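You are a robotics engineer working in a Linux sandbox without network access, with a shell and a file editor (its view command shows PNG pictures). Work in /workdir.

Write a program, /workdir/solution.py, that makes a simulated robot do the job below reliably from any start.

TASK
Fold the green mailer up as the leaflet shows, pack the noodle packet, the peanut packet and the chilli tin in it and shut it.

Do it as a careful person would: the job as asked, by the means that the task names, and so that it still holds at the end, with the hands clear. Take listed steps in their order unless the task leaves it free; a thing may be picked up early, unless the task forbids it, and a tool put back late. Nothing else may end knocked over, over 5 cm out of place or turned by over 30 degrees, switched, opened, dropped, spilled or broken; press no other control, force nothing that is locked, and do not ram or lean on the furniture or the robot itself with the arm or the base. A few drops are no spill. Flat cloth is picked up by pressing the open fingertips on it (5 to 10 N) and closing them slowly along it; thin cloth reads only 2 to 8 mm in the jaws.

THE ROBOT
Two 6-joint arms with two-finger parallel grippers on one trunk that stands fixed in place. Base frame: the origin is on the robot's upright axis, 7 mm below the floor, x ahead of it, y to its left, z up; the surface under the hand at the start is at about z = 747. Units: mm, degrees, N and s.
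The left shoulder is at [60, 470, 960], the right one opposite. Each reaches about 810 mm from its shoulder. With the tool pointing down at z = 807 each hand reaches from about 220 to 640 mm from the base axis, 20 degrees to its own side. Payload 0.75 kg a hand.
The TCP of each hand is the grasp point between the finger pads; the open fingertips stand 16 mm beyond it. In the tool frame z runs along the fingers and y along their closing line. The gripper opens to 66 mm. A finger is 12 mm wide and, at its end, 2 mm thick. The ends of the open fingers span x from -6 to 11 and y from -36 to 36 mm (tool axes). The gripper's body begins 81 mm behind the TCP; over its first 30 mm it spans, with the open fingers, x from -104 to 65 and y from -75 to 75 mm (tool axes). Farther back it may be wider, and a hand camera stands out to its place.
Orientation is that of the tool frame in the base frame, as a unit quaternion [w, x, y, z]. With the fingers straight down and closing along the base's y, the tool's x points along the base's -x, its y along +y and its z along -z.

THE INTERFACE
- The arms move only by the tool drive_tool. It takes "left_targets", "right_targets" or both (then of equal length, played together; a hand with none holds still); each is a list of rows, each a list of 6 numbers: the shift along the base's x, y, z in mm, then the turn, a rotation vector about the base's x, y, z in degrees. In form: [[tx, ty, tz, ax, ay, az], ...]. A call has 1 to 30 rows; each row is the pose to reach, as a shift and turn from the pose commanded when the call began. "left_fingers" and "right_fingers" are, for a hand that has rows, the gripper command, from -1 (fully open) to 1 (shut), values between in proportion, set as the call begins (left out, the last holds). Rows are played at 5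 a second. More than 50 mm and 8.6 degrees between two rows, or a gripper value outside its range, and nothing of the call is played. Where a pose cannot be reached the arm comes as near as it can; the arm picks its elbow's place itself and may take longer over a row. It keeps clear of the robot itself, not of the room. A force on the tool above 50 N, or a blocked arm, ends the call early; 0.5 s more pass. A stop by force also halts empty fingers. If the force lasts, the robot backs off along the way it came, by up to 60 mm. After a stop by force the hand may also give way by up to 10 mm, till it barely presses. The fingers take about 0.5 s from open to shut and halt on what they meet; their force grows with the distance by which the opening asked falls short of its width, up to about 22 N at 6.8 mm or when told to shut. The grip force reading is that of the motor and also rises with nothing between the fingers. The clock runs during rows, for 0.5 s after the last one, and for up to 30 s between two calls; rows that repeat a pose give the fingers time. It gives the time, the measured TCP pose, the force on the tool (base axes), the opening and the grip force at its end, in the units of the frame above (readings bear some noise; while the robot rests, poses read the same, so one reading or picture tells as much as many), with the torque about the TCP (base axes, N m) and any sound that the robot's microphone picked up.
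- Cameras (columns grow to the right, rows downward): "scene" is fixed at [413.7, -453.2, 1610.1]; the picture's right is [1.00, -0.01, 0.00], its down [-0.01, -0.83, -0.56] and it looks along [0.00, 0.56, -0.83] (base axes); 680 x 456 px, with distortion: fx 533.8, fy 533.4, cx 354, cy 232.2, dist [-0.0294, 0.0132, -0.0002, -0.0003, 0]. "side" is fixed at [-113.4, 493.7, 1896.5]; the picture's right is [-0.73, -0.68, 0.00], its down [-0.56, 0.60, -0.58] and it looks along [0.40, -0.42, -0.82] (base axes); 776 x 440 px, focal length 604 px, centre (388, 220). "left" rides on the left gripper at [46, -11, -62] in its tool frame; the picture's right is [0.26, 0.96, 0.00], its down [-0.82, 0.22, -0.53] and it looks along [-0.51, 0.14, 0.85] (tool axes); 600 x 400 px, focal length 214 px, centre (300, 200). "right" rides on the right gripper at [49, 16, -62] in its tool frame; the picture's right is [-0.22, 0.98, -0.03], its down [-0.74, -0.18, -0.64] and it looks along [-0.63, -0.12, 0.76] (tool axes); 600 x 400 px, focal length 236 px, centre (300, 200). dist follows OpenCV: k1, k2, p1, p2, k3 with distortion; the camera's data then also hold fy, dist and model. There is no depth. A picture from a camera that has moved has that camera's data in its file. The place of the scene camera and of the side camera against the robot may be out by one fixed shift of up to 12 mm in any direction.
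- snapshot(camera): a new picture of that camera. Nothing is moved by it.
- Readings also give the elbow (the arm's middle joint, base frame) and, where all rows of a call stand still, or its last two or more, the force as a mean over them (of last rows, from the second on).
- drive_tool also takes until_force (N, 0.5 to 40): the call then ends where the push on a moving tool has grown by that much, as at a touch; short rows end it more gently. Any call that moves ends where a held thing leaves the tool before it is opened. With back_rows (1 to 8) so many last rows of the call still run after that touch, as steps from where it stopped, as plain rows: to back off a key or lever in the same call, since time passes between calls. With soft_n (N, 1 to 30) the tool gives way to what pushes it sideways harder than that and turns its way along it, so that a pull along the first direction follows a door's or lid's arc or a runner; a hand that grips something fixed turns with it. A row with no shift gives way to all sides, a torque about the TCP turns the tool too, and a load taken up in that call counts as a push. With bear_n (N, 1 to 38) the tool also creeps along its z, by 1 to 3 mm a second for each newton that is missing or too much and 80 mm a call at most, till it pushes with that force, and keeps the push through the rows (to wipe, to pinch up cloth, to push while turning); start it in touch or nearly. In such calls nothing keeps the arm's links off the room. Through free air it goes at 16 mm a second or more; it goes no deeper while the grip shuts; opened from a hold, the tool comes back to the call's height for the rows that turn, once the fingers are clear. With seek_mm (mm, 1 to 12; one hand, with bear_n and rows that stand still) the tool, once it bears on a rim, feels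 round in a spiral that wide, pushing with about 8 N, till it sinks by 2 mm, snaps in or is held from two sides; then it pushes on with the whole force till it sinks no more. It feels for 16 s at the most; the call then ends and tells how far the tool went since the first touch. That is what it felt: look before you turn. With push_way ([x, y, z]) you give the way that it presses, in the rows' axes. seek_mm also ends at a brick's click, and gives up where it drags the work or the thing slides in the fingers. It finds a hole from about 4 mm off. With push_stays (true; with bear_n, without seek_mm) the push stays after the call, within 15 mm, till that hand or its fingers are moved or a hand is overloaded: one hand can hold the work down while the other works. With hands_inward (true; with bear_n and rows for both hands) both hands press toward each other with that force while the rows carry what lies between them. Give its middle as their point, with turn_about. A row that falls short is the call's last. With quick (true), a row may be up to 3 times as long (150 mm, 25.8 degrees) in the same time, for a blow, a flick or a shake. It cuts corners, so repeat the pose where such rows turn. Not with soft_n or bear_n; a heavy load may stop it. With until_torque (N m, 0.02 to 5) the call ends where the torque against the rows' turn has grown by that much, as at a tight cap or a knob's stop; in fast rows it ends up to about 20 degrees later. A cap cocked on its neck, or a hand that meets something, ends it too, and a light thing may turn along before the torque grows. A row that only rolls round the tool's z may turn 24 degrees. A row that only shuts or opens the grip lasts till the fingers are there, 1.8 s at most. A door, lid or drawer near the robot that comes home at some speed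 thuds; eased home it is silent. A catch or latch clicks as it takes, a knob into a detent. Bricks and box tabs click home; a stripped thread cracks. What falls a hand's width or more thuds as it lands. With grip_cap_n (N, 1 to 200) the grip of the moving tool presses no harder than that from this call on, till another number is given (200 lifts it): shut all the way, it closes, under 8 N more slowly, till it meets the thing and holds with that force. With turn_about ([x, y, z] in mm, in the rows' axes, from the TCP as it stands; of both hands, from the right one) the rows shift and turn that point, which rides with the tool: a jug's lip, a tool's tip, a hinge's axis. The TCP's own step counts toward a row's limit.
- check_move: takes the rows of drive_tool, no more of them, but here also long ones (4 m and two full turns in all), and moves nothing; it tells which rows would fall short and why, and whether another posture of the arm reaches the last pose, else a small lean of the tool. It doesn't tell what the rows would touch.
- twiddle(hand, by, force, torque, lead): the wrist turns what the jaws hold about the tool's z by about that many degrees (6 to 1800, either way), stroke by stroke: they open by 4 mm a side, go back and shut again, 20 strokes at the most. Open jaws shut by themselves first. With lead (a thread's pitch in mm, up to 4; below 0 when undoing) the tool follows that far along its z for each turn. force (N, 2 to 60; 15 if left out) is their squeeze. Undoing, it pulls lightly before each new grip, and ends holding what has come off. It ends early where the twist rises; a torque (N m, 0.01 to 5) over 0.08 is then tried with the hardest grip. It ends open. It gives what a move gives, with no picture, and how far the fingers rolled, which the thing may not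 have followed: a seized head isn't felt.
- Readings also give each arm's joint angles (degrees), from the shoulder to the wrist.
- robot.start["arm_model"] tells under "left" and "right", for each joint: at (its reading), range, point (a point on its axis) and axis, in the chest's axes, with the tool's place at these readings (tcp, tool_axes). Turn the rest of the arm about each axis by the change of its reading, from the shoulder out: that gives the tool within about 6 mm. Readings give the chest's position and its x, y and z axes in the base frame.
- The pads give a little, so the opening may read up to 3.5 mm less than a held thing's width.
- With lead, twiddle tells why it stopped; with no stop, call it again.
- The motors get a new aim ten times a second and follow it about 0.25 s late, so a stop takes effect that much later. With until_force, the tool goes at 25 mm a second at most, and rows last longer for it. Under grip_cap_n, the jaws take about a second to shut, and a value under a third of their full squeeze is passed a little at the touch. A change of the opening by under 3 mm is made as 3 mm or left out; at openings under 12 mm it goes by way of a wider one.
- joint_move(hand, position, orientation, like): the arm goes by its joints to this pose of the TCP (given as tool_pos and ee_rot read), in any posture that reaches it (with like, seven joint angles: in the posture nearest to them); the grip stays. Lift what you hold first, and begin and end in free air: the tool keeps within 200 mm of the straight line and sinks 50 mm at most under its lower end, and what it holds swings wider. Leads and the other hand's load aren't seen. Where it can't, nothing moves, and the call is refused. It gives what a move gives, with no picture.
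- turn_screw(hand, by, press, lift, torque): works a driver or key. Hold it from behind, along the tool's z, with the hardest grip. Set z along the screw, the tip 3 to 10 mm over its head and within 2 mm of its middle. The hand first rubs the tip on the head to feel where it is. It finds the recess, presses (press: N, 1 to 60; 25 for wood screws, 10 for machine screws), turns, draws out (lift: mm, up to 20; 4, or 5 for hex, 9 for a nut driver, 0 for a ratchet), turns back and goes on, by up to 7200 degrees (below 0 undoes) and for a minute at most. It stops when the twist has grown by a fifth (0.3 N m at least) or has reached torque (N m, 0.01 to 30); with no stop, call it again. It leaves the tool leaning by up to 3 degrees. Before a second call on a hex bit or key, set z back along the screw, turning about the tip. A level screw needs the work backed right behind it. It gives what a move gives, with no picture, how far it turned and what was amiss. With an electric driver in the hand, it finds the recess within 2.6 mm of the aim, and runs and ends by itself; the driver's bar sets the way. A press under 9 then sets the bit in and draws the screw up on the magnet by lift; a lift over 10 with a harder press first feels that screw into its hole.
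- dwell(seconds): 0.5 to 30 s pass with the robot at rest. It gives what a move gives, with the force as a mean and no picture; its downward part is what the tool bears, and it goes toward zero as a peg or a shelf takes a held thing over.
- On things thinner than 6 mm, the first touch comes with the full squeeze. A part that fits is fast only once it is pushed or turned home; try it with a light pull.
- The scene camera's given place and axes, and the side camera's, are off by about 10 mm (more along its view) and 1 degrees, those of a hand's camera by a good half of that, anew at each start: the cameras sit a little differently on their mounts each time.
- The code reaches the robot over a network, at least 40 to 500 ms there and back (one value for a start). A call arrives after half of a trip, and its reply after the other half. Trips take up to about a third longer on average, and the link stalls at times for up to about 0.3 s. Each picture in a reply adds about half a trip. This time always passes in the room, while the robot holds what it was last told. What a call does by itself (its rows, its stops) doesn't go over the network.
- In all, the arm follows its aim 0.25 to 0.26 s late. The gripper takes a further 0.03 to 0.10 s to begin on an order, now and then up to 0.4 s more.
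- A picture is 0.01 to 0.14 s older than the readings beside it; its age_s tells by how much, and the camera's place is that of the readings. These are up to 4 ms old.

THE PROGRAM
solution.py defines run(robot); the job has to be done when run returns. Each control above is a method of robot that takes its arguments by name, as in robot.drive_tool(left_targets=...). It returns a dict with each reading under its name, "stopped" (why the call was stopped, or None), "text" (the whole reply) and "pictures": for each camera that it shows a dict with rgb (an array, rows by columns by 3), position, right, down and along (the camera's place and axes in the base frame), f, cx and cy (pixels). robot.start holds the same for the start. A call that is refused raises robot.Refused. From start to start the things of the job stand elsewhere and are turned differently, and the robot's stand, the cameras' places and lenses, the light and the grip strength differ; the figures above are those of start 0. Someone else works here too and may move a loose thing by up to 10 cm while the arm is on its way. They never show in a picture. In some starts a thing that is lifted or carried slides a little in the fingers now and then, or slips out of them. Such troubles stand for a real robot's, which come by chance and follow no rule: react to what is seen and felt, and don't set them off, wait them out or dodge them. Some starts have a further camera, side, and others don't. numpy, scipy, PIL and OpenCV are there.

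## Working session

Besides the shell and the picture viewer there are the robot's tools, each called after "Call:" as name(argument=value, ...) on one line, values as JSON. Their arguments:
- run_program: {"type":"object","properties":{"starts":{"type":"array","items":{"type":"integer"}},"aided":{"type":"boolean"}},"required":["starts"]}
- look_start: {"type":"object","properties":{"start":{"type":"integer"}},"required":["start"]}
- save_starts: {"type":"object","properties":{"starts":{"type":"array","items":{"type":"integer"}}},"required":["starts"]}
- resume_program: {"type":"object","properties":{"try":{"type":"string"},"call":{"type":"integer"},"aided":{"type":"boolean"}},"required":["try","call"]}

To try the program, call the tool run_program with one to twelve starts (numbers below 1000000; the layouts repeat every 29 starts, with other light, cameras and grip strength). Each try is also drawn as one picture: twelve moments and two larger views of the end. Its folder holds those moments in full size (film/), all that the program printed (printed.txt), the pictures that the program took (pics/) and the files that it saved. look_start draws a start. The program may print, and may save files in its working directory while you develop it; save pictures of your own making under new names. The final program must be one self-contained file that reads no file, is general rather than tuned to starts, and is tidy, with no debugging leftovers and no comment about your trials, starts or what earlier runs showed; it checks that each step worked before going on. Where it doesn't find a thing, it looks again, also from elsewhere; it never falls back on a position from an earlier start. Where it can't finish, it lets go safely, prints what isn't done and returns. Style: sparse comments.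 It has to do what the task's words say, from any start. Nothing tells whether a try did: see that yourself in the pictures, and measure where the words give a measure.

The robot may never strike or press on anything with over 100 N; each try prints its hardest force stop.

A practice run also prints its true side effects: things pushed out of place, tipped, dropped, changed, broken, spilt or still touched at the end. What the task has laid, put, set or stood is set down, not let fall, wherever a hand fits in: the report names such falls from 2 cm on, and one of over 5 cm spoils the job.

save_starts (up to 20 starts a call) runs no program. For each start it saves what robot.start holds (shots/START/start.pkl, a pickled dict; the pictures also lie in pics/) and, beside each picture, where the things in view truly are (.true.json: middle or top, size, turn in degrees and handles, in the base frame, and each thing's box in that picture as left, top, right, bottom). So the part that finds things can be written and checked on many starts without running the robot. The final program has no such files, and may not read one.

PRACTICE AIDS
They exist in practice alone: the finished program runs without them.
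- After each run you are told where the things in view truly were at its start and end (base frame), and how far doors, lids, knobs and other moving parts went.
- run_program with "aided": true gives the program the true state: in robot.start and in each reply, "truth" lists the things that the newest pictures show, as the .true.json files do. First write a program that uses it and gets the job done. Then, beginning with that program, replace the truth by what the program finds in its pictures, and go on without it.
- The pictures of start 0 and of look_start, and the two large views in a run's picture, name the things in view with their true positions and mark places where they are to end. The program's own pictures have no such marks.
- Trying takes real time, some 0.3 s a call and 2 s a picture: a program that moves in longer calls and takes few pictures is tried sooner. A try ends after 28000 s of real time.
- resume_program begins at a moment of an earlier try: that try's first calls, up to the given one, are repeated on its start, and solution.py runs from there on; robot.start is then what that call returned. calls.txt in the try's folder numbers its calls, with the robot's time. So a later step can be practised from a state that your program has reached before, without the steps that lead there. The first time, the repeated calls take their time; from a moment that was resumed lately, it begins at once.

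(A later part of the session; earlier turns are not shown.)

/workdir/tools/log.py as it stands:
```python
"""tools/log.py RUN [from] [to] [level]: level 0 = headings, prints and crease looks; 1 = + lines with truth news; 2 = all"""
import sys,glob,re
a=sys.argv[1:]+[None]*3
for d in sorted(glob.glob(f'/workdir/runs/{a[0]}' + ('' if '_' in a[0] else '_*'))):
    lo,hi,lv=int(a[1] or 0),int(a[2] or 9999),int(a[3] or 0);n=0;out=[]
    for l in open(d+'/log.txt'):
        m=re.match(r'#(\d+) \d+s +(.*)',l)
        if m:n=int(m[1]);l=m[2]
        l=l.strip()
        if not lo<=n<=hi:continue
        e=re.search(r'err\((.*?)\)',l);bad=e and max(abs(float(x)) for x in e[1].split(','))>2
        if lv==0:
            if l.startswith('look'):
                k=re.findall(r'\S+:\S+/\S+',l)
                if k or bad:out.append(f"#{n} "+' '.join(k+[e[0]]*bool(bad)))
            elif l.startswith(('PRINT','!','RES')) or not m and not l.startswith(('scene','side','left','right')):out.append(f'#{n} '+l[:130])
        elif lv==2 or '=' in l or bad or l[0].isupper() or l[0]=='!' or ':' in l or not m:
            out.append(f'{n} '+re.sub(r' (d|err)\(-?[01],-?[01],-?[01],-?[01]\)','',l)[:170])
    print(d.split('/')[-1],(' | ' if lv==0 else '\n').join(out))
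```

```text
truly, at the end (base frame, mm): green mailer middle [453.0, -140.0, 747.0], turned -99.0 degrees; noodle packet middle [457.0, -142.0, 777.0], turned 83.0 degrees; green mailer inside top [457.0, -140.0, 749.0], turned -99.0 degrees; peanut packet middle [467.0, -116.0, 758.0], turned 173.0 degrees; green mailer right wall top middle [438.0, -229.0, 811.0], turned to 83.1 degrees (shut 90.0, open 0.0); green mailer right outer wall middle [438.0, -232.0, 779.0], turned to 89.6 degrees (shut 90.0, open 0.0); small goods board middle [407.0, 246.0, 750.0], turned 20.0 degrees; green mailer right inner wall middle [439.0, -225.0, 780.0], turned to 96.2 degrees (shut 90.0, open 0.0); green mailer right lid wing middle [441.0, -219.0, 785.0], turned to 94.9 degrees (shut 90.0, open 0.0); green mailer lid middle [453.0, -140.0, 808.0], turned to 91.4 degrees (shut 90.0, open 0.0); green mailer front wall middle [396.0, -131.0, 779.0], turned to 89.4 degrees (shut 90.0, open 0.0); green mailer tuck flap middle [399.0, -131.0, 778.0], turned to 88.2 degrees (shut 90.0, open 0.0); green mailer back wall middle [508.0, -148.0, 779.0], turned to 91.0 degrees (shut 90.0, open 0.0); napkin middle [621.0, 264.0, 760.0], its own corners [[651.0, 308.0, 764.0], [716.0, 186.0, 753.0], [567.0, 204.0, 746.0], [523.0, 346.0, 746.0]], 25% lying open; green mailer left wall top middle [467.0, -50.0, 810.0], turned to 90.8 degrees (shut 90.0, open 0.0); green mailer left lid wing middle [466.0, -61.0, 785.0], turned to 94.5 degrees (shut 90.0, open 0.0)
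truly, parts that move: green mailer right outer wall turns from 90 (shut) to 0 (open) degrees: -0 at the start, -0.4 to 90.5 on the way, 89.6 at the end; green mailer front wall turns from 90 (shut) to 0 (open) degrees: 0 at the start, 0 to 156.2 on the way, 89.4 at the end; green mailer right front ear turns from 90 (shut) to 0 (open) degrees: -0 at the start, -57.5 to 172 on the way, 89.5 at the end; green mailer back wall turns from 90 (shut) to 0 (open) degrees: -0 at the start, -0.3 to 91.2 on the way, 91 at the end; green mailer right wall top turns from 90 (shut) to 0 (open) degrees: 0 at the start, -0.1 to 99.3 on the way, 83.1 at the end; green mailer right back ear turns from 90 (shut) to 0 (open) degrees: 0 at the start, -27.8 to 172 on the way, 89.8 at the end; green mailer right inner wall turns from 90 (shut) to 0 (open) degrees: 0 at the start, 0 to 108.1 on the way, 96.2 at the end; green mailer left outer wall turns from 90 (shut) to 0 (open) degrees: -0 at the start, -0.1 to 90.6 on the way, 89.6 at the end
folding the front: the fingers lost their hold
folding the front: the right hand was held off its way
locking the left side: the right hand does not reach [ 426. -349.  755.]
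packing the chilli tin: the fingers lost their hold
marks 0:0 1:51 2:202 3:338 4:566 5:662 6:728 7:817 8:885 9:919 sim 1376 real 2321

start 100: the program ran to its end; ended at 1015 s after 597 calls; force stops 0; side effects: none; picture: runs/164_start100/film.png
truly, at the start (base frame, mm): green mailer middle [422.0, -213.0, 745.0], turned -123.0 degrees; noodle packet middle [393.0, 122.0, 761.0], turned 150.0 degrees; green mailer inside top [425.0, -215.0, 747.0], turned -123.0 degrees; peanut packet middle [482.0, 99.0, 761.0], turned 68.0 degrees; chilli tin middle [546.0, 89.0, 760.0], turned 112.0 degrees; green mailer right outer wall middle [354.0, -318.0, 745.0], turned to -0.0 degrees (shut 90.0, open 0.0); green mailer right back ear middle [432.0, -356.0, 745.0], turned to 0.0 degrees (shut 90.0, open 0.0); green mailer right wall top middle [335.0, -347.0, 745.0], turned to 0.0 degrees (shut 90.0, open 0.0); green mailer back wall middle [496.0, -261.0, 745.0], turned to -0.0 degrees (shut 90.0, open 0.0); green mailer right inner wall middle [316.0, -376.0, 745.0], turned to 0.0 degrees (shut 90.0, open 0.0); green mailer right front ear middle [286.0, -262.0, 745.0], turned to -0.0 degrees (shut 90.0, open 0.0); green mailer front wall middle [348.0, -165.0, 745.0], turned to 0.0 degrees (shut 90.0, open 0.0); green mailer right lid wing middle [511.0, -396.0, 745.0], turned to 0.0 degrees (shut 90.0, open 0.0); green mailer lid middle [568.0, -308.0, 745.0], turned to -0.0 degrees (shut 90.0, open 0.0); small goods board middle [474.0, 115.0, 748.0], turned -97.0 degrees; green mailer left back ear middle [557.0, -163.0, 745.0], turned to 0.0 degrees (shut 90.0, open 0.0)
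truly, at the end (base frame, mm): green mailer middle [375.0, -62.0, 745.0], turned -100.0 degrees; noodle packet middle [380.0, -66.0, 774.0], turned -104.0 degrees; green mailer inside top [379.0, -62.0, 747.0], turned -100.0 degrees; peanut packet middle [389.0, -35.0, 756.0], turned 175.0 degrees; chilli tin middle [372.0, -101.0, 755.0], turned 131.0 degrees; green mailer right wall top middle [360.0, -151.0, 809.0], turned to 85.5 degrees (shut 90.0, open 0.0); green mailer right outer wall middle [360.0, -154.0, 777.0], turned to 89.6 degrees (shut 90.0, open 0.0); green mailer right back ear middle [391.0, -156.0, 775.0], turned to 89.5 degrees (shut 90.0, open 0.0); green mailer right inner wall middle [361.0, -147.0, 778.0], turned to 93.9 degrees (shut 90.0, open 0.0); green mailer right lid wing middle [363.0, -141.0, 783.0], turned to 94.9 degrees (shut 90.0, open 0.0); green mailer right front ear middle [329.0, -145.0, 776.0], turned to 89.5 degrees (shut 90.0, open 0.0); napkin middle [642.0, 290.0, 760.0], its own corners [[677.0, 329.0, 763.0], [727.0, 201.0, 753.0], [583.0, 237.0, 745.0], [555.0, 384.0, 745.0]], 25% lying open; green mailer lid middle [376.0, -62.0, 806.0], turned to 91.3 degrees (shut 90.0, open 0.0); small goods board middle [474.0, 115.0, 748.0], turned -97.0 degrees; green mailer back wall middle [430.0, -71.0, 777.0], turned to 91.1 degrees (shut 90.0, open 0.0); green mailer tuck flap middle [322.0, -53.0, 776.0], turned to 88.3 degrees (shut 90.0, open 0.0)
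truly, parts that move: green mailer right outer wall turns from 90 (shut) to 0 (open) degrees: -0 at the start, -0.9 to 90.5 on the way, 89.6 at the end; green mailer right back ear turns from 90 (shut) to 0 (open) degrees: 0 at the start, -43.4 to 172 on the way, 89.5 at the end; green mailer right wall top turns from 90 (shut) to 0 (open) degrees: 0 at the start, 0 to 99.3 on the way, 85.5 at the end; green mailer back wall turns from 90 (shut) to 0 (open) degrees: -0 at the start, -0.2 to 91.2 on the way, 91.1 at the end; green mailer right inner wall turns from 90 (shut) to 0 (open) degrees: 0 at the start, 0 to 111.7 on the way, 93.9 at the end; green mailer right front ear turns from 90 (shut) to 0 (open) degrees: -0 at the start, -48.1 to 172 on the way, 89.5 at the end; green mailer front wall turns from 90 (shut) to 0 (open) degrees: 0 at the start, 0 to 153.5 on the way, 89.3 at the end; green mailer right lid wing turns from 90 (shut) to 0 (open) degrees: 0 at the start, -19.5 to 172 on the way, 94.9 at the end
no side camera
folding the front: the right hand was held off its way
folding the front: the fingers lost their hold
folding the left wing: the mailer does not look as it should
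marks 0:0 1:52 2:133 3:185 4:306 5:352 6:414 7:494 8:566 9:590 sim 1015 real 1795

start 105: the program ran to its end; ended at 992 s after 639 calls; force stops 0; side effects: none; picture: runs/164_start105/film.png
truly, at the start (base frame, mm): green mailer middle [239.0, -179.0, 737.0], turned -102.0 degrees; noodle packet middle [289.0, 149.0, 753.0], turned 81.0 degrees; peanut packet middle [394.0, 153.0, 752.0], turned -53.0 degrees; chilli tin middle [460.0, 112.0, 753.0], turned 160.0 degrees; small goods board middle [385.0, 134.0, 740.0], turned -99.0 degrees; green mailer lid middle [410.0, -214.0, 737.0], turned to -0.0 degrees (shut 90.0, open 0.0); green mailer tuck flap middle [491.0, -231.0, 737.0], turned to -0.0 degrees (shut 90.0, open 0.0); green mailer right lid wing middle [389.0, -317.0, 737.0], turned to 0.0 degrees (shut 90.0, open 0.0); green mailer back wall middle [325.0, -197.0, 737.0], turned to -0.0 degrees (shut 90.0, open 0.0); mailer leaflet middle [649.0, -258.0, 869.0], turned -105.0 degrees; green mailer right back ear middle [300.0, -309.0, 737.0], turned to 0.0 degrees (shut 90.0, open 0.0); green mailer left lid wing middle [431.0, -111.0, 737.0], turned to 0.0 degrees (shut 90.0, open 0.0); napkin middle [495.0, 338.0, 752.0], its own corners [[530.0, 377.0, 755.0], [580.0, 249.0, 745.0], [435.0, 285.0, 737.0], [408.0, 431.0, 737.0]], 25% lying open; green mailer left inner wall middle [278.0, 11.0, 737.0], turned to 0.0 degrees (shut 90.0, open 0.0); green mailer left back ear middle [347.0, -84.0, 737.0], turned to 0.0 degrees (shut 90.0, open 0.0); green mailer left wall top middle [271.0, -22.0, 737.0], turned to 0.0 degrees (shut 90.0, open 0.0)
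truly, at the end (base frame, mm): noodle packet middle [371.0, -70.0, 765.0], turned 79.0 degrees; napkin middle [495.0, 338.0, 752.0], its own corners [[530.0, 377.0, 755.0], [580.0, 249.0, 745.0], [435.0, 285.0, 737.0], [408.0, 431.0, 737.0]], 25% lying open; green mailer right wall top middle [350.0, -153.0, 801.0], turned to 87.1 degrees (shut 90.0, open 0.0); green mailer right outer wall middle [349.0, -156.0, 769.0], turned to 89.6 degrees (shut 90.0, open 0.0); green mailer right inner wall middle [350.0, -149.0, 770.0], turned to 92.3 degrees (shut 90.0, open 0.0); green mailer right lid wing middle [352.0, -143.0, 775.0], turned to 95.0 degrees (shut 90.0, open 0.0); mailer leaflet middle [649.0, -258.0, 869.0], turned -105.0 degrees; small goods board middle [384.0, 134.0, 740.0], turned -99.0 degrees; green mailer lid middle [366.0, -64.0, 798.0], turned to 91.3 degrees (shut 90.0, open 0.0); green mailer back wall middle [421.0, -75.0, 769.0], turned to 91.1 degrees (shut 90.0, open 0.0); green mailer front wall middle [310.0, -54.0, 769.0], turned to 89.3 degrees (shut 90.0, open 0.0)
truly, parts that move: green mailer lid turns from 90 (shut) to 0 (open) degrees: -0 at the start, -5.1 to 91.3 on the way, 91.3 at the end; green mailer tuck flap turns from 90 (shut) to 0 (open) degrees: -0 at the start, -0 to 121.1 on the way, 88.3 at the end; green mailer right lid wing turns from 90 (shut) to 0 (open) degrees: 0 at the start, -13.4 to 172 on the way, 95 at the end; green mailer back wall turns from 90 (shut) to 0 (open) degrees: -0 at the start, -0.1 to 91.2 on the way, 91.1 at the end; green mailer right back ear turns from 90 (shut) to 0 (open) degrees: 0 at the start, -25.8 to 172 on the way, 89.5 at the end; green mailer left lid wing turns from 90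 (shut) to 0 (open) degrees: 0 at the start, 0 to 172 on the way, 95 at the end; green mailer left inner wall turns from 90 (shut) to 0 (open) degrees: 0 at the start, 0 to 111.6 on the way, 99.9 at the end; green mailer left back ear turns from 90 (shut) to 0 (open) degrees: 0 at the start, -25.8 to 172 on the way, 89.5 at the end
marks 0:0 1:49 2:149 3:188 4:342 5:392 6:459 7:537 8:606 9:634 sim 992 real 1825

start 108: the program ran to its end; ended at 58 s after 44 calls; force stops 0; side effects: none; picture: runs/164_start108/film.png
truly, at the start (base frame, mm): green mailer middle [397.0, -257.0, 732.0], turned -81.0 degrees; noodle packet middle [386.0, 111.0, 748.0], turned 131.0 degrees; green mailer inside top [401.0, -256.0, 733.0], turned -81.0 degrees; peanut packet middle [475.0, 126.0, 746.0], turned -68.0 degrees; chilli tin middle [561.0, 100.0, 747.0], turned 75.0 degrees; green mailer left front ear middle [294.0, -156.0, 732.0], turned to -0.0 degrees (shut 90.0, open 0.0); green mailer left outer wall middle [378.0, -133.0, 732.0], turned to -0.0 degrees (shut 90.0, open 0.0); green mailer left wall top middle [373.0, -99.0, 732.0], turned to 0.0 degrees (shut 90.0, open 0.0); green mailer front wall middle [310.0, -270.0, 732.0], turned to 0.0 degrees (shut 90.0, open 0.0); green mailer left inner wall middle [368.0, -65.0, 732.0], turned to 0.0 degrees (shut 90.0, open 0.0); green mailer left back ear middle [465.0, -130.0, 732.0], turned to 0.0 degrees (shut 90.0, open 0.0); green mailer back wall middle [484.0, -243.0, 732.0], turned to -0.0 degrees (shut 90.0, open 0.0); small goods board middle [478.0, 117.0, 734.0], turned -92.0 degrees; green mailer right front ear middle [328.0, -383.0, 732.0], turned to -0.0 degrees (shut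 90.0, open 0.0); green mailer right outer wall middle [416.0, -380.0, 732.0], turned to -0.0 degrees (shut 90.0, open 0.0); green mailer left lid wing middle [554.0, -126.0, 732.0], turned to 0.0 degrees (shut 90.0, open 0.0)
truly, at the end (base frame, mm): green mailer middle [397.0, -257.0, 732.0], turned -81.0 degrees; noodle packet middle [386.0, 111.0, 748.0], turned 131.0 degrees; green mailer inside top [401.0, -256.0, 733.0], turned -81.0 degrees; peanut packet middle [475.0, 126.0, 746.0], turned -68.0 degrees; chilli tin middle [561.0, 100.0, 747.0], turned 75.0 degrees; green mailer right front ear middle [328.0, -383.0, 732.0], turned to -0.0 degrees (shut 90.0, open 0.0); green mailer right wall top middle [421.0, -415.0, 732.0], turned to 0.0 degrees (shut 90.0, open 0.0); green mailer right inner wall middle [426.0, -449.0, 732.0], turned to 0.0 degrees (shut 90.0, open 0.0); green mailer right outer wall middle [416.0, -380.0, 732.0], turned to -0.0 degrees (shut 90.0, open 0.0); green mailer front wall middle [310.0, -270.0, 732.0], turned to 0.0 degrees (shut 90.0, open 0.0); green mailer right back ear middle [500.0, -357.0, 732.0], turned to 0.0 degrees (shut 90.0, open 0.0); green mailer back wall middle [484.0, -243.0, 732.0], turned to -0.0 degrees (shut 90.0, open 0.0); green mailer right lid wing middle [585.0, -334.0, 732.0], turned to 0.0 degrees (shut 90.0, open 0.0); green mailer left front ear middle [294.0, -156.0, 732.0], turned to -0.0 degrees (shut 90.0, open 0.0); green mailer lid middle [569.0, -230.0, 732.0], turned to -0.0 degrees (shut 90.0, open 0.0); green mailer left outer wall middle [378.0, -133.0, 732.0], turned to -0.0 degrees (shut 90.0, open 0.0)
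truly, parts that move: green mailer left front ear turns from 90 (shut) to 0 (open) degrees: -0 at the start, -0 to -0 on the way, -0 at the end; green mailer left outer wall turns from 90 (shut) to 0 (open) degrees: -0 at the start, -0 to -0 on the way, -0 at the end; green mailer left wall top turns from 90 (shut) to 0 (open) degrees: 0 at the start, 0 to 0 on the way, 0 at the end; green mailer front wall turns from 90 (shut) to 0 (open) degrees: 0 at the start, 0 to 0 on the way, 0 at the end; green mailer left inner wall turns from 90 (shut) to 0 (open) degrees: 0 at the start, 0 to 0 on the way, 0 at the end; green mailer left back ear turns from 90 (shut) to 0 (open) degrees: 0 at the start, 0 to 0 on the way, 0 at the end; green mailer back wall turns from 90 (shut) to 0 (open) degrees: -0 at the start, -0 to -0 on the way, -0 at the end; green mailer right front ear turns from 90 (shut) to 0 (open) degrees: -0 at the start, -0 to -0 on the way, -0 at the end
no side camera
STUCK step 0: the mailer does not look as it should
marks 0:0 sim 58 real 65

start 109: the program ran to its end; ended at 1255 s after 582 calls; force stops 0; side effects: none; picture: runs/164_start109/film.png
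truly, at the start (base frame, mm): green mailer middle [317.0, -180.0, 732.0], turned -137.0 degrees; noodle packet middle [458.0, 101.0, 747.0], turned 49.0 degrees; green mailer inside top [319.0, -183.0, 733.0], turned -137.0 degrees; peanut packet middle [384.0, 147.0, 747.0], turned -102.0 degrees; chilli tin middle [305.0, 135.0, 747.0], turned 147.0 degrees; green mailer back wall middle [376.0, -244.0, 732.0], turned to -0.0 degrees (shut 90.0, open 0.0); green mailer left back ear middle [460.0, -165.0, 732.0], turned to 0.0 degrees (shut 90.0, open 0.0); green mailer left outer wall middle [408.0, -95.0, 732.0], turned to -0.0 degrees (shut 90.0, open 0.0); green mailer lid middle [435.0, -308.0, 732.0], turned to -0.0 degrees (shut 90.0, open 0.0); green mailer right back ear middle [291.0, -321.0, 732.0], turned to 0.0 degrees (shut 90.0, open 0.0); green mailer front wall middle [257.0, -115.0, 732.0], turned to 0.0 degrees (shut 90.0, open 0.0); green mailer left lid wing middle [512.0, -237.0, 732.0], turned to 0.0 degrees (shut 90.0, open 0.0); green mailer left wall top middle [434.0, -71.0, 732.0], turned to 0.0 degrees (shut 90.0, open 0.0); green mailer right outer wall middle [225.0, -264.0, 732.0], turned to -0.0 degrees (shut 90.0, open 0.0); green mailer left front ear middle [342.0, -38.0, 732.0], turned to -0.0 degrees (shut 90.0, open 0.0); green mailer right lid wing middle [358.0, -380.0, 732.0], turned to 0.0 degrees (shut 90.0, open 0.0)
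truly, at the end (base frame, mm): green mailer middle [365.0, -53.0, 732.0], turned -97.0 degrees; noodle packet middle [372.0, -60.0, 760.0], turned 84.0 degrees; green mailer inside top [369.0, -54.0, 733.0], turned -97.0 degrees; peanut packet middle [371.0, -26.0, 742.0], turned 175.0 degrees; chilli tin middle [367.0, -91.0, 742.0], turned 84.0 degrees; green mailer right wall top middle [354.0, -143.0, 795.0], turned to 82.1 degrees (shut 90.0, open 0.0); napkin middle [542.0, 278.0, 746.0], its own corners [[579.0, 316.0, 749.0], [622.0, 185.0, 739.0], [480.0, 229.0, 731.0], [460.0, 376.0, 731.0]], 25% lying open; green mailer right outer wall middle [354.0, -146.0, 763.0], turned to 89.6 degrees (shut 90.0, open 0.0); green mailer right back ear middle [385.0, -146.0, 761.0], turned to 89.5 degrees (shut 90.0, open 0.0); green mailer right inner wall middle [355.0, -139.0, 765.0], turned to 97.2 degrees (shut 90.0, open 0.0); green mailer right lid wing middle [357.0, -133.0, 769.0], turned to 93.9 degrees (shut 90.0, open 0.0); green mailer right front ear middle [323.0, -139.0, 762.0], turned to 89.5 degrees (shut 90.0, open 0.0); small goods board middle [388.0, 126.0, 734.0], turned 83.0 degrees; mailer leaflet middle [700.0, -250.0, 863.0], turned -98.0 degrees; green mailer lid middle [366.0, -53.0, 792.0], turned to 91.3 degrees (shut 90.0, open 0.0); green mailer back wall middle [421.0, -60.0, 763.0], turned to 91.1 degrees (shut 90.0, open 0.0)
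truly, parts that move: green mailer back wall turns from 90 (shut) to 0 (open) degrees: -0 at the start, -0.1 to 91.2 on the way, 91.1 at the end; green mailer left back ear turns from 90 (shut) to 0 (open) degrees: 0 at the start, -16.3 to 172 on the way, 90 at the end; green mailer left outer wall turns from 90 (shut) to 0 (open) degrees: -0 at the start, -0.1 to 91.1 on the way, 89.6 at the end; green mailer lid turns from 90 (shut) to 0 (open) degrees: -0 at the start, -16.3 to 91.3 on the way, 91.3 at the end; green mailer right back ear turns from 90 (shut) to 0 (open) degrees: 0 at the start, -16.3 to 172 on the way, 89.5 at the end; green mailer front wall turns from 90 (shut) to 0 (open) degrees: 0 at the start, 0 to 151.3 on the way, 89.3 at the end; green mailer left lid wing turns from 90 (shut) to 0 (open) degrees: 0 at the start, 0 to 172 on the way, 94 at the end; green mailer left wall top turns from 90 (shut) to 0 (open) degrees: 0 at the start, 0 to 98.5 on the way, 86.8 at the end
no side camera
folding the front: the right hand was held off its way
marks 0:0 1:46 2:122 3:185 4:324 5:372 6:427 7:494 8:553 9:578 sim 1255 real 2203

start 110: the program ran to its end; ended at 1124 s after 708 calls; force stops 0; side effects: none; picture: runs/164_start110/film.png
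truly, at the start (base frame, mm): green mailer middle [381.0, -203.0, 736.0], turned -108.0 degrees; noodle packet middle [372.0, 103.0, 752.0], turned 166.0 degrees; green mailer inside top [385.0, -205.0, 737.0], turned -108.0 degrees; peanut packet middle [482.0, 85.0, 751.0], turned 81.0 degrees; chilli tin middle [584.0, 59.0, 750.0], turned -57.0 degrees; small goods board middle [474.0, 94.0, 738.0], turned -107.0 degrees; green mailer left inner wall middle [440.0, -18.0, 736.0], turned to 0.0 degrees (shut 90.0, open 0.0); green mailer left front ear middle [333.0, -67.0, 736.0], turned to -0.0 degrees (shut 90.0, open 0.0); green mailer left wall top middle [430.0, -51.0, 736.0], turned to 0.0 degrees (shut 90.0, open 0.0); green mailer left outer wall middle [419.0, -84.0, 736.0], turned to -0.0 degrees (shut 90.0, open 0.0); green mailer right outer wall middle [343.0, -322.0, 736.0], turned to -0.0 degrees (shut 90.0, open 0.0); green mailer right front ear middle [264.0, -286.0, 736.0], turned to -0.0 degrees (shut 90.0, open 0.0); green mailer front wall middle [298.0, -177.0, 736.0], turned to 0.0 degrees (shut 90.0, open 0.0); green mailer right wall top middle [332.0, -356.0, 736.0], turned to 0.0 degrees (shut 90.0, open 0.0); green mailer right back ear middle [429.0, -339.0, 736.0], turned to 0.0 degrees (shut 90.0, open 0.0); green mailer back wall middle [465.0, -230.0, 736.0], turned to -0.0 degrees (shut 90.0, open 0.0)
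truly, at the end (base frame, mm): green mailer middle [364.0, -74.0, 736.0], turned -98.0 degrees; noodle packet middle [368.0, -78.0, 764.0], turned -98.0 degrees; green mailer inside top [368.0, -74.0, 737.0], turned -98.0 degrees; peanut packet middle [373.0, -47.0, 746.0], turned 172.0 degrees; green mailer right wall top middle [351.0, -163.0, 799.0], turned to 82.2 degrees (shut 90.0, open 0.0); green mailer right outer wall middle [350.0, -166.0, 767.0], turned to 89.6 degrees (shut 90.0, open 0.0); green mailer right inner wall middle [351.0, -159.0, 769.0], turned to 97.1 degrees (shut 90.0, open 0.0); green mailer right lid wing middle [353.0, -153.0, 773.0], turned to 95.1 degrees (shut 90.0, open 0.0); napkin middle [629.0, 280.0, 750.0], its own corners [[664.0, 319.0, 753.0], [714.0, 191.0, 743.0], [570.0, 227.0, 735.0], [542.0, 373.0, 735.0]], 25% lying open; green mailer lid middle [364.0, -74.0, 796.0], turned to 91.4 degrees (shut 90.0, open 0.0); green mailer back wall middle [419.0, -82.0, 767.0], turned to 91.0 degrees (shut 90.0, open 0.0); green mailer tuck flap middle [310.0, -66.0, 766.0], turned to 88.2 degrees (shut 90.0, open 0.0); green mailer front wall middle [307.0, -65.0, 767.0], turned to 89.4 degrees (shut 90.0, open 0.0); small goods board middle [474.0, 94.0, 738.0], turned -107.0 degrees
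truly, parts that move: green mailer left inner wall turns from 90 (shut) to 0 (open) degrees: 0 at the start, 0 to 105.5 on the way, 94.9 at the end; green mailer left front ear turns from 90 (shut) to 0 (open) degrees: -0 at the start, -55.7 to 172 on the way, 89.6 at the end; green mailer left wall top turns from 90 (shut) to 0 (open) degrees: 0 at the start, 0 to 96 on the way, 84.5 at the end; green mailer left outer wall turns from 90 (shut) to 0 (open) degrees: -0 at the start, -0.1 to 90.6 on the way, 89.6 at the end; green mailer right outer wall turns from 90 (shut) to 0 (open) degrees: -0 at the start, -0.6 to 90.4 on the way, 89.6 at the end; green mailer right front ear turns from 90 (shut) to 0 (open) degrees: -0 at the start, -55.7 to 172 on the way, 89.5 at the end; green mailer front wall turns from 90 (shut) to 0 (open) degrees: 0 at the start, 0 to 155.8 on the way, 89.4 at the end; green mailer right wall top turns from 90 (shut) to 0 (open) degrees: 0 at the start, 0 to 99.4 on the way, 82.2 at the end
locking the left side: the right hand does not reach [ 401. -266.  739.]
locking the left side: the side does not lie on the finger
marks 0:0 1:52 2:164 3:203 4:338 5:460 6:527 7:609 8:673 9:701 sim 1124 real 1977

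start 115: the program ran to its end; ended at 1125 s after 580 calls; force stops 1, the hardest at 50 N; side effects: none; picture: runs/164_start115/film.png
truly, at the start (base frame, mm): green mailer middle [452.0, -203.0, 747.0], turned -127.0 degrees; noodle packet middle [480.0, 137.0, 762.0], turned -133.0 degrees; green mailer inside top [455.0, -205.0, 748.0], turned -127.0 degrees; peanut packet middle [571.0, 129.0, 761.0], turned -131.0 degrees; chilli tin middle [640.0, 174.0, 762.0], turned 149.0 degrees; green mailer front wall middle [381.0, -150.0, 747.0], turned to 0.0 degrees (shut 90.0, open 0.0); green mailer right front ear middle [313.0, -243.0, 747.0], turned to -0.0 degrees (shut 90.0, open 0.0); green mailer left front ear middle [451.0, -59.0, 747.0], turned to -0.0 degrees (shut 90.0, open 0.0); green mailer right outer wall middle [377.0, -303.0, 747.0], turned to -0.0 degrees (shut 90.0, open 0.0); green mailer left outer wall middle [526.0, -103.0, 747.0], turned to -0.0 degrees (shut 90.0, open 0.0); green mailer back wall middle [522.0, -255.0, 747.0], turned to -0.0 degrees (shut 90.0, open 0.0); green mailer right wall top middle [356.0, -331.0, 747.0], turned to 0.0 degrees (shut 90.0, open 0.0); green mailer left wall top middle [547.0, -75.0, 747.0], turned to 0.0 degrees (shut 90.0, open 0.0); green mailer right back ear middle [452.0, -347.0, 747.0], turned to 0.0 degrees (shut 90.0, open 0.0); green mailer right inner wall middle [335.0, -358.0, 747.0], turned to 0.0 degrees (shut 90.0, open 0.0); green mailer left back ear middle [590.0, -162.0, 747.0], turned to 0.0 degrees (shut 90.0, open 0.0)
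truly, at the end (base frame, mm): green mailer middle [400.0, -97.0, 747.0], turned -100.0 degrees; noodle packet middle [404.0, -102.0, 775.0], turned -101.0 degrees; green mailer inside top [404.0, -98.0, 748.0], turned -100.0 degrees; peanut packet middle [414.0, -72.0, 757.0], turned -177.0 degrees; chilli tin middle [401.0, -136.0, 757.0], turned 140.0 degrees; green mailer right wall top middle [384.0, -186.0, 810.0], turned to 86.0 degrees (shut 90.0, open 0.0); green mailer right outer wall middle [384.0, -189.0, 779.0], turned to 89.6 degrees (shut 90.0, open 0.0); green mailer right front ear middle [353.0, -180.0, 777.0], turned to 89.5 degrees (shut 90.0, open 0.0); green mailer right inner wall middle [385.0, -182.0, 779.0], turned to 93.3 degrees (shut 90.0, open 0.0); green mailer right back ear middle [415.0, -191.0, 777.0], turned to 89.5 degrees (shut 90.0, open 0.0); green mailer right lid wing middle [387.0, -176.0, 785.0], turned to 95.5 degrees (shut 90.0, open 0.0); green mailer lid middle [401.0, -97.0, 808.0], turned to 91.4 degrees (shut 90.0, open 0.0); green mailer back wall middle [455.0, -107.0, 779.0], turned to 91.0 degrees (shut 90.0, open 0.0); green mailer front wall middle [344.0, -87.0, 778.0], turned to 89.3 degrees (shut 90.0, open 0.0); green mailer tuck flap middle [347.0, -88.0, 777.0], turned to 88.2 degrees (shut 90.0, open 0.0); napkin middle [698.0, 334.0, 761.0], its own corners [[734.0, 372.0, 764.0], [780.0, 242.0, 754.0], [637.0, 283.0, 746.0], [615.0, 430.0, 746.0]], 25% lying open
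truly, parts that move: green mailer front wall turns from 90 (shut) to 0 (open) degrees: 0 at the start, 0 to 155.2 on the way, 89.3 at the end; green mailer right front ear turns from 90 (shut) to 0 (open) degrees: -0 at the start, -54 to 172 on the way, 89.5 at the end; green mailer left front ear turns from 90 (shut) to 0 (open) degrees: -0 at the start, -54 to 172 on the way, 89.6 at the end; green mailer right outer wall turns from 90 (shut) to 0 (open) degrees: -0 at the start, -1 to 90.5 on the way, 89.6 at the end; green mailer left outer wall turns from 90 (shut) to 0 (open) degrees: -0 at the start, -0.1 to 91.1 on the way, 89.6 at the end; green mailer back wall turns from 90 (shut) to 0 (open) degrees: -0 at the start, -0.2 to 91.2 on the way, 91 at the end; green mailer right wall top turns from 90 (shut) to 0 (open) degrees: 0 at the start, -0.2 to 99.1 on the way, 86 at the end; green mailer left wall top turns from 90 (shut) to 0 (open) degrees: 0 at the start, 0 to 92.7 on the way, 89.2 at the end
no side camera
folding the front: the right hand was held off its way
folding the left back ear: the left hand does not reach [423. -51. 770.]
marks 0:0 1:49 2:126 3:175 4:317 5:365 6:420 7:492 8:545 9:575 sim 1125 real 1941

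start 92: the program ran to its end; ended at 449 s after 266 calls; force stops 0; side effects: none; picture: runs/164_start92/film.png
truly, at the start (base frame, mm): green mailer middle [383.0, -274.0, 749.0], turned -59.0 degrees; noodle packet middle [352.0, 73.0, 764.0], turned -56.0 degrees; green mailer inside top [386.0, -272.0, 750.0], turned -59.0 degrees; peanut packet middle [461.0, 92.0, 763.0], turned -143.0 degrees; chilli tin middle [570.0, 63.0, 764.0], turned -34.0 degrees; green mailer right outer wall middle [447.0, -381.0, 749.0], turned to -0.0 degrees (shut 90.0, open 0.0); green mailer right front ear middle [367.0, -417.0, 749.0], turned to -0.0 degrees (shut 90.0, open 0.0); green mailer right wall top middle [464.0, -411.0, 749.0], turned to 0.0 degrees (shut 90.0, open 0.0); green mailer right inner wall middle [482.0, -441.0, 749.0], turned to 0.0 degrees (shut 90.0, open 0.0); green mailer front wall middle [307.0, -318.0, 749.0], turned to 0.0 degrees (shut 90.0, open 0.0); green mailer right back ear middle [516.0, -329.0, 749.0], turned to 0.0 degrees (shut 90.0, open 0.0); green mailer back wall middle [459.0, -229.0, 749.0], turned to -0.0 degrees (shut 90.0, open 0.0); green mailer left inner wall middle [284.0, -106.0, 749.0], turned to 0.0 degrees (shut 90.0, open 0.0); small goods board middle [470.0, 64.0, 751.0], turned -107.0 degrees; green mailer right lid wing middle [587.0, -275.0, 749.0], turned to 0.0 degrees (shut 90.0, open 0.0); green mailer left wall top middle [302.0, -136.0, 749.0], turned to 0.0 degrees (shut 90.0, open 0.0)
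truly, at the end (base frame, mm): green mailer middle [386.0, -228.0, 749.0], turned -77.0 degrees; noodle packet middle [352.0, 73.0, 764.0], turned -56.0 degrees; green mailer inside top [390.0, -228.0, 750.0], turned -77.0 degrees; peanut packet middle [461.0, 92.0, 763.0], turned -143.0 degrees; chilli tin middle [570.0, 63.0, 764.0], turned -34.0 degrees; green mailer right front ear middle [345.0, -352.0, 779.0], turned to -29.9 degrees (shut 90.0, open 0.0); green mailer right lid wing middle [483.0, -314.0, 865.0], turned to 13.2 degrees (shut 90.0, open 0.0); green mailer right inner wall middle [429.0, -418.0, 749.0], turned to 0.0 degrees (shut 90.0, open 0.0); green mailer right wall top middle [421.0, -384.0, 749.0], turned to -0.0 degrees (shut 90.0, open 0.0); green mailer right outer wall middle [414.0, -350.0, 749.0], turned to 0.0 degrees (shut 90.0, open 0.0); green mailer right back ear middle [473.0, -327.0, 778.0], turned to -0.7 degrees (shut 90.0, open 0.0); green mailer tuck flap middle [482.0, -207.0, 945.0], turned to 0.0 degrees (shut 90.0, open 0.0); green mailer front wall middle [333.0, -240.0, 780.0], turned to 93.2 degrees (shut 90.0, open 0.0); green mailer lid middle [465.0, -211.0, 864.0], turned to 1.0 degrees (shut 90.0, open 0.0); green mailer back wall middle [448.0, -214.0, 780.0], turned to 77.4 degrees (shut 90.0, open 0.0); green mailer left lid wing middle [442.0, -108.0, 864.0], turned to -0.0 degrees (shut 90.0, open 0.0)
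truly, parts that move: green mailer right outer wall turns from 90 (shut) to 0 (open) degrees: -0 at the start, -0 to -0 on the way, 0 at the end; green mailer right front ear turns from 90 (shut) to 0 (open) degrees: -0 at the start, -57.2 to -0 on the way, -29.9 at the end; green mailer right wall top turns from 90 (shut) to 0 (open) degrees: 0 at the start, 0 to 0 on the way, -0 at the end; green mailer right inner wall turns from 90 (shut) to 0 (open) degrees: 0 at the start, 0 to 0 on the way, 0 at the end; green mailer front wall turns from 90 (shut) to 0 (open) degrees: 0 at the start, 0 to 156.4 on the way, 93.2 at the end; green mailer right back ear turns from 90 (shut) to 0 (open) degrees: 0 at the start, -13.4 to 0 on the way, -0.7 at the end; green mailer back wall turns from 90 (shut) to 0 (open) degrees: -0 at the start, -0.2 to 87.5 on the way, 77.4 at the end; green mailer left inner wall turns from 90 (shut) to 0 (open) degrees: 0 at the start, 0 to 0 on the way, -0 at the end
STUCK step 2: the front does not stay folded
marks 0:0 1:50 2:142 sim 449 real 702

start 89: the program ran to its end; ended at 1123 s after 551 calls; force stops 0; side effects: none; picture: runs/164_start89/film.png
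truly, at the start (base frame, mm): green mailer middle [346.0, -75.0, 732.0], turned -108.0 degrees; noodle packet middle [377.0, 270.0, 748.0], turned 150.0 degrees; green mailer inside top [350.0, -76.0, 733.0], turned -108.0 degrees; peanut packet middle [474.0, 223.0, 747.0], turned 65.0 degrees; chilli tin middle [572.0, 212.0, 747.0], turned -169.0 degrees; green mailer front wall middle [263.0, -48.0, 732.0], turned to 0.0 degrees (shut 90.0, open 0.0); green mailer left outer wall middle [385.0, 44.0, 732.0], turned to -0.0 degrees (shut 90.0, open 0.0); green mailer back wall middle [430.0, -102.0, 732.0], turned to -0.0 degrees (shut 90.0, open 0.0); green mailer left front ear middle [299.0, 61.0, 732.0], turned to -0.0 degrees (shut 90.0, open 0.0); green mailer left back ear middle [464.0, 8.0, 732.0], turned to 0.0 degrees (shut 90.0, open 0.0); green mailer left wall top middle [396.0, 77.0, 732.0], turned to 0.0 degrees (shut 90.0, open 0.0); green mailer right outer wall middle [308.0, -194.0, 732.0], turned to -0.0 degrees (shut 90.0, open 0.0); small goods board middle [467.0, 245.0, 735.0], turned -102.0 degrees; green mailer right front ear middle [228.0, -158.0, 732.0], turned to -0.0 degrees (shut 90.0, open 0.0); green mailer left inner wall middle [406.0, 110.0, 732.0], turned to 0.0 degrees (shut 90.0, open 0.0); green mailer right back ear middle [393.0, -211.0, 732.0], turned to 0.0 degrees (shut 90.0, open 0.0)
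truly, at the end (base frame, mm): green mailer middle [366.0, -53.0, 732.0], turned -99.0 degrees; noodle packet middle [372.0, -58.0, 760.0], turned 82.0 degrees; green mailer inside top [370.0, -54.0, 733.0], turned -99.0 degrees; peanut packet middle [376.0, -28.0, 741.0], turned -9.0 degrees; chilli tin middle [365.0, -91.0, 742.0], turned 158.0 degrees; small goods board middle [467.0, 245.0, 735.0], turned -102.0 degrees; napkin middle [594.0, 447.0, 746.0], its own corners [[627.0, 488.0, 749.0], [682.0, 362.0, 739.0], [536.0, 393.0, 731.0], [504.0, 538.0, 731.0]], 25% lying open; green mailer right wall top middle [352.0, -143.0, 795.0], turned to 87.6 degrees (shut 90.0, open 0.0); green mailer right outer wall middle [352.0, -146.0, 764.0], turned to 89.6 degrees (shut 90.0, open 0.0); green mailer right inner wall middle [353.0, -139.0, 764.0], turned to 91.8 degrees (shut 90.0, open 0.0); green mailer right front ear middle [321.0, -138.0, 763.0], turned to 89.5 degrees (shut 90.0, open 0.0); green mailer right lid wing middle [355.0, -133.0, 769.0], turned to 94.9 degrees (shut 90.0, open 0.0); green mailer lid middle [366.0, -53.0, 793.0], turned to 91.2 degrees (shut 90.0, open 0.0); green mailer left wall top middle [380.0, 36.0, 795.0], turned to 86.3 degrees (shut 90.0, open 0.0); green mailer back wall middle [421.0, -62.0, 764.0], turned to 91.2 degrees (shut 90.0, open 0.0)
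truly, parts that move: green mailer front wall turns from 90 (shut) to 0 (open) degrees: 0 at the start, 0 to 156.6 on the way, 89.2 at the end; green mailer left outer wall turns from 90 (shut) to 0 (open) degrees: -0 at the start, -0.1 to 90.5 on the way, 89.6 at the end; green mailer back wall turns from 90 (shut) to 0 (open) degrees: -0 at the start, -0.1 to 91.4 on the way, 91.2 at the end; green mailer left front ear turns from 90 (shut) to 0 (open) degrees: -0 at the start, -58.4 to 172 on the way, 89.5 at the end; green mailer left back ear turns from 90 (shut) to 0 (open) degrees: 0 at the start, -25.1 to 172 on the way, 89.5 at the end; green mailer left wall top turns from 90 (shut) to 0 (open) degrees: 0 at the start, 0 to 98.9 on the way, 86.3 at the end; green mailer right outer wall turns from 90 (shut) to 0 (open) degrees: -0 at the start, -1.2 to 90.5 on the way, 89.6 at the end; green mailer right front ear turns from 90 (shut) to 0 (open) degrees: -0 at the start, -58.4 to 172 on the way, 89.5 at the end
no side camera
marks 0:0 1:60 2:128 3:171 4:258 5:320 6:392 7:462 8:517 9:547 sim 1123 real 1862

start 96: the program ran to its end; ended at 980 s after 560 calls; force stops 0; side effects: none; picture: runs/164_start96/film.png
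truly, at the start (base frame, mm): green mailer middle [350.0, -169.0, 741.0], turned -113.0 degrees; noodle packet middle [324.0, 170.0, 757.0], turned 108.0 degrees; green mailer inside top [354.0, -171.0, 743.0], turned -113.0 degrees; peanut packet middle [416.0, 168.0, 756.0], turned -6.0 degrees; chilli tin middle [494.0, 169.0, 756.0], turned 104.0 degrees; green mailer back wall middle [431.0, -203.0, 741.0], turned to -0.0 degrees (shut 90.0, open 0.0); green mailer front wall middle [269.0, -135.0, 741.0], turned to 0.0 degrees (shut 90.0, open 0.0); green mailer left outer wall middle [398.0, -54.0, 741.0], turned to -0.0 degrees (shut 90.0, open 0.0); green mailer left back ear middle [474.0, -97.0, 741.0], turned to 0.0 degrees (shut 90.0, open 0.0); green mailer right outer wall middle [301.0, -284.0, 741.0], turned to -0.0 degrees (shut 90.0, open 0.0); green mailer right back ear middle [385.0, -309.0, 741.0], turned to 0.0 degrees (shut 90.0, open 0.0); green mailer left wall top middle [412.0, -22.0, 741.0], turned to 0.0 degrees (shut 90.0, open 0.0); green mailer left front ear middle [314.0, -29.0, 741.0], turned to -0.0 degrees (shut 90.0, open 0.0); green mailer lid middle [511.0, -237.0, 741.0], turned to -0.0 degrees (shut 90.0, open 0.0); green mailer right front ear middle [225.0, -241.0, 741.0], turned to -0.0 degrees (shut 90.0, open 0.0); green mailer right wall top middle [288.0, -316.0, 741.0], turned to 0.0 degrees (shut 90.0, open 0.0)
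truly, at the end (base frame, mm): green mailer middle [357.0, -70.0, 741.0], turned -100.0 degrees; noodle packet middle [364.0, -75.0, 769.0], turned 80.0 degrees; green mailer inside top [360.0, -71.0, 743.0], turned -100.0 degrees; peanut packet middle [367.0, -45.0, 751.0], turned -9.0 degrees; chilli tin middle [356.0, -111.0, 751.0], turned 68.0 degrees; napkin middle [513.0, 380.0, 756.0], its own corners [[543.0, 425.0, 758.0], [610.0, 304.0, 749.0], [462.0, 320.0, 740.0], [414.0, 461.0, 740.0]], 25% lying open; green mailer right wall top middle [341.0, -159.0, 804.0], turned to 85.7 degrees (shut 90.0, open 0.0); green mailer right outer wall middle [340.0, -162.0, 773.0], turned to 89.6 degrees (shut 90.0, open 0.0); green mailer right back ear middle [371.0, -164.0, 771.0], turned to 89.5 degrees (shut 90.0, open 0.0); green mailer right inner wall middle [341.0, -155.0, 774.0], turned to 93.6 degrees (shut 90.0, open 0.0); green mailer right lid wing middle [343.0, -149.0, 779.0], turned to 95.0 degrees (shut 90.0, open 0.0); green mailer right front ear middle [309.0, -153.0, 772.0], turned to 89.5 degrees (shut 90.0, open 0.0); small goods board middle [417.0, 183.0, 743.0], turned -88.0 degrees; green mailer lid middle [357.0, -70.0, 802.0], turned to 91.3 degrees (shut 90.0, open 0.0); green mailer back wall middle [412.0, -80.0, 773.0], turned to 91.1 degrees (shut 90.0, open 0.0); green mailer tuck flap middle [303.0, -60.0, 772.0], turned to 88.3 degrees (shut 90.0, open 0.0)
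truly, parts that move: green mailer back wall turns from 90 (shut) to 0 (open) degrees: -0 at the start, -0 to 141.6 on the way, 91.1 at the end; green mailer front wall turns from 90 (shut) to 0 (open) degrees: 0 at the start, 0 to 149.8 on the way, 89.3 at the end; green mailer left outer wall turns from 90 (shut) to 0 (open) degrees: -0 at the start, -0.1 to 90.5 on the way, 89.6 at the end; green mailer left back ear turns from 90 (shut) to 0 (open) degrees: 0 at the start, -9.3 to 172 on the way, 89.5 at the end; green mailer right outer wall turns from 90 (shut) to 0 (open) degrees: -0 at the start, -0.6 to 90.4 on the way, 89.6 at the end; green mailer right back ear turns from 90 (shut) to 0 (open) degrees: 0 at the start, -8.8 to 172 on the way, 89.5 at the end; green mailer left wall top turns from 90 (shut) to 0 (open) degrees: 0 at the start, 0 to 98.6 on the way, 86.2 at the end; green mailer left front ear turns from 90 (shut) to 0 (open) degrees: -0 at the start, -29.2 to 172 on the way, 89.5 at the end
no side camera
packing the chilli tin: the fingers lost their hold
marks 0:0 1:53 2:153 3:211 4:296 5:335 6:390 7:472 8:528 9:554 sim 980 real 1686
```

```bash
cd /workdir; python3 tools/log.py 164_start91 50 125 2 | cut -c1-150 | tail -42; cat runs/164_start108/log.txt | cut -c1-200 | tail -8; grep -A6 "STEP 6" runs/164_start95/log.txt | cut -c1-200
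```

```text
77 look (244,-270,744,11) d(0,9,0,1) Rwing:7/8
78 l(158,89,7) e(0,0,2) L(2,-6,-7) w36
79 l(151,99,32) e(0,-1,0) L(2,-5,-3) w36
80 go1 l(161,105,30) e(1,0,-0) L(-2,7,1) w36
83 look (244,-270,744,11)
84 l(161,105,9) e(1,0,3) L(0,1,-1) w36
85 l(161,106,6) e(0,0,-3) L(-3,10,-14) w36
86 l(161,106,5) e(1,0,-0) L(3,-10,-30) w36 F42
89 look (244,-270,744,11)
90 go1 r(183,-108,44) e(0,0,-0) L(0,0,0) w66
91 r(182,-106,5) e(-1,1,1) L(-1,0,-1) w66
92 r(185,-104,4) e(2,1,0) L(-4,2,-3) w60
93 r(183,-88,45) e(0,9,-0) L(0,2,1) w34 M=247,-262,748,12,2 Rwing=48
94 r(182,-113,72) e(-1,-1,-1) L(0,0,1) w66 M=247,-262,745,12,0 Rwing=21
95 go1 r(50,-180,213) e(-1,0,-0) L(0,0,1) w66
98 look (242,-260,744,12) d(-2,10,0,1) Rwing:21/21
98 CREASE back
98 PLACE (290,-230,744,-9)
99 go1 r(186,-159,36) e(0,1,1) L(1,0,-1) w66
100 r(189,-114,17) e(2,-10,3) L(2,5,-6) w22
101 r(190,-113,18) e(3,-9,4) L(1,4,-8) w2 Rwing=28
102 r(191,-112,19) e(1,1,1) L(-1,0,-3) w2 Rwing=30
103 l(157,89,6) e(1,0,1) L(6,-20,-8) w36
104 l(149,100,31) e(0,-1,0) L(-3,12,2) w36
106 look (242,-261,744,12)
106 PRINT folding the back: the right hand has no good hold
107 r(188,-152,52) e(-1,-2,-1) L(1,1,-2) w32 Rwing=22
108 go1 r(36,-204,242) e(0,0,-0) L(0,0,-1) w32
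111 look (243,-260,744,12) back:0/-0
111 PLACE (285,-231,744,-12)
112 go1 r(186,-159,36) e(-1,1,1) L(3,0,-2) w32
114 look (242,-261,744,12)
115 r(189,-116,17) e(2,-12,3) L(0,5,-4) w22
116 r(190,-103,19) e(3,1,5) L(0,0,-8) w2 M=244,-254,745,14,0 Rwing=28
117 r(191,-103,20) e(1,0,1) L(0,0,-3) w2 M=245,-256,745,14,0 Rwing=30
119 look (240,-254,744,14) d(-3,6,0,2)
119 PRINT folding the back: the right hand has no good hold
120 r(188,-155,53) e(0,-2,-1) L(-1,1,1) w32 Rwing=22
121 go1 r(19,-190,221) e(0,-1,-0) L(1,0,-2) w32
124 look (240,-253,744,14) err(1,2,-1,0) back:0/-0
124 PLACE (287,-230,744,-10)
125 go1 r(187,-158,35) e(0,1,1) L(-1,0,-1) w32
#30 43s   go1 l(9,107,103) e(0,0,2) L(0,-1,-2) w66
#32 47s   go1 l(62,122,135) e(1,0,2) L(-3,7,2) w66
#34 49s   go1 l(7,105,100) e(-2,-1,-1) L(-1,4,2) w66
#36 51s   go1 l(76,139,123) e(2,0,3) L(-3,6,-0) w66
#38 53s   go1 l(7,131,148) e(-2,-1,-2) L(2,-4,-1) w66
#41 58s   go2 l(50,698,223) e(0,0,1) L(2,-1,-2) w66
PRINT STUCK step 0: the mailer does not look as it should
PRINT marks 0:0 sim 58 real 65
#728 1087s STEP 6 packing the goods
#728 1087s PLACE (541,38,745,-1)
#730 1093s   r(1,-95,25) e(0,0,0) L(1,1,-13) w8 M=538,33,747,-2,0
#732 1093s look (547,33,745,-2) d(6,-5,0,-1) err(0,-1,0,0)
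#733 1095s   r(-3,-89,25) e(1,1,-0) L(-3,-3,2) w8
#734 1097s   r(-26,-121,102) e(2,-3,-4) L(-2,-1,0) w28 Rinner=97
#737 1104s   go3 r(-189,-481,215) e(0,0,0) L(2,0,-3) w28
```

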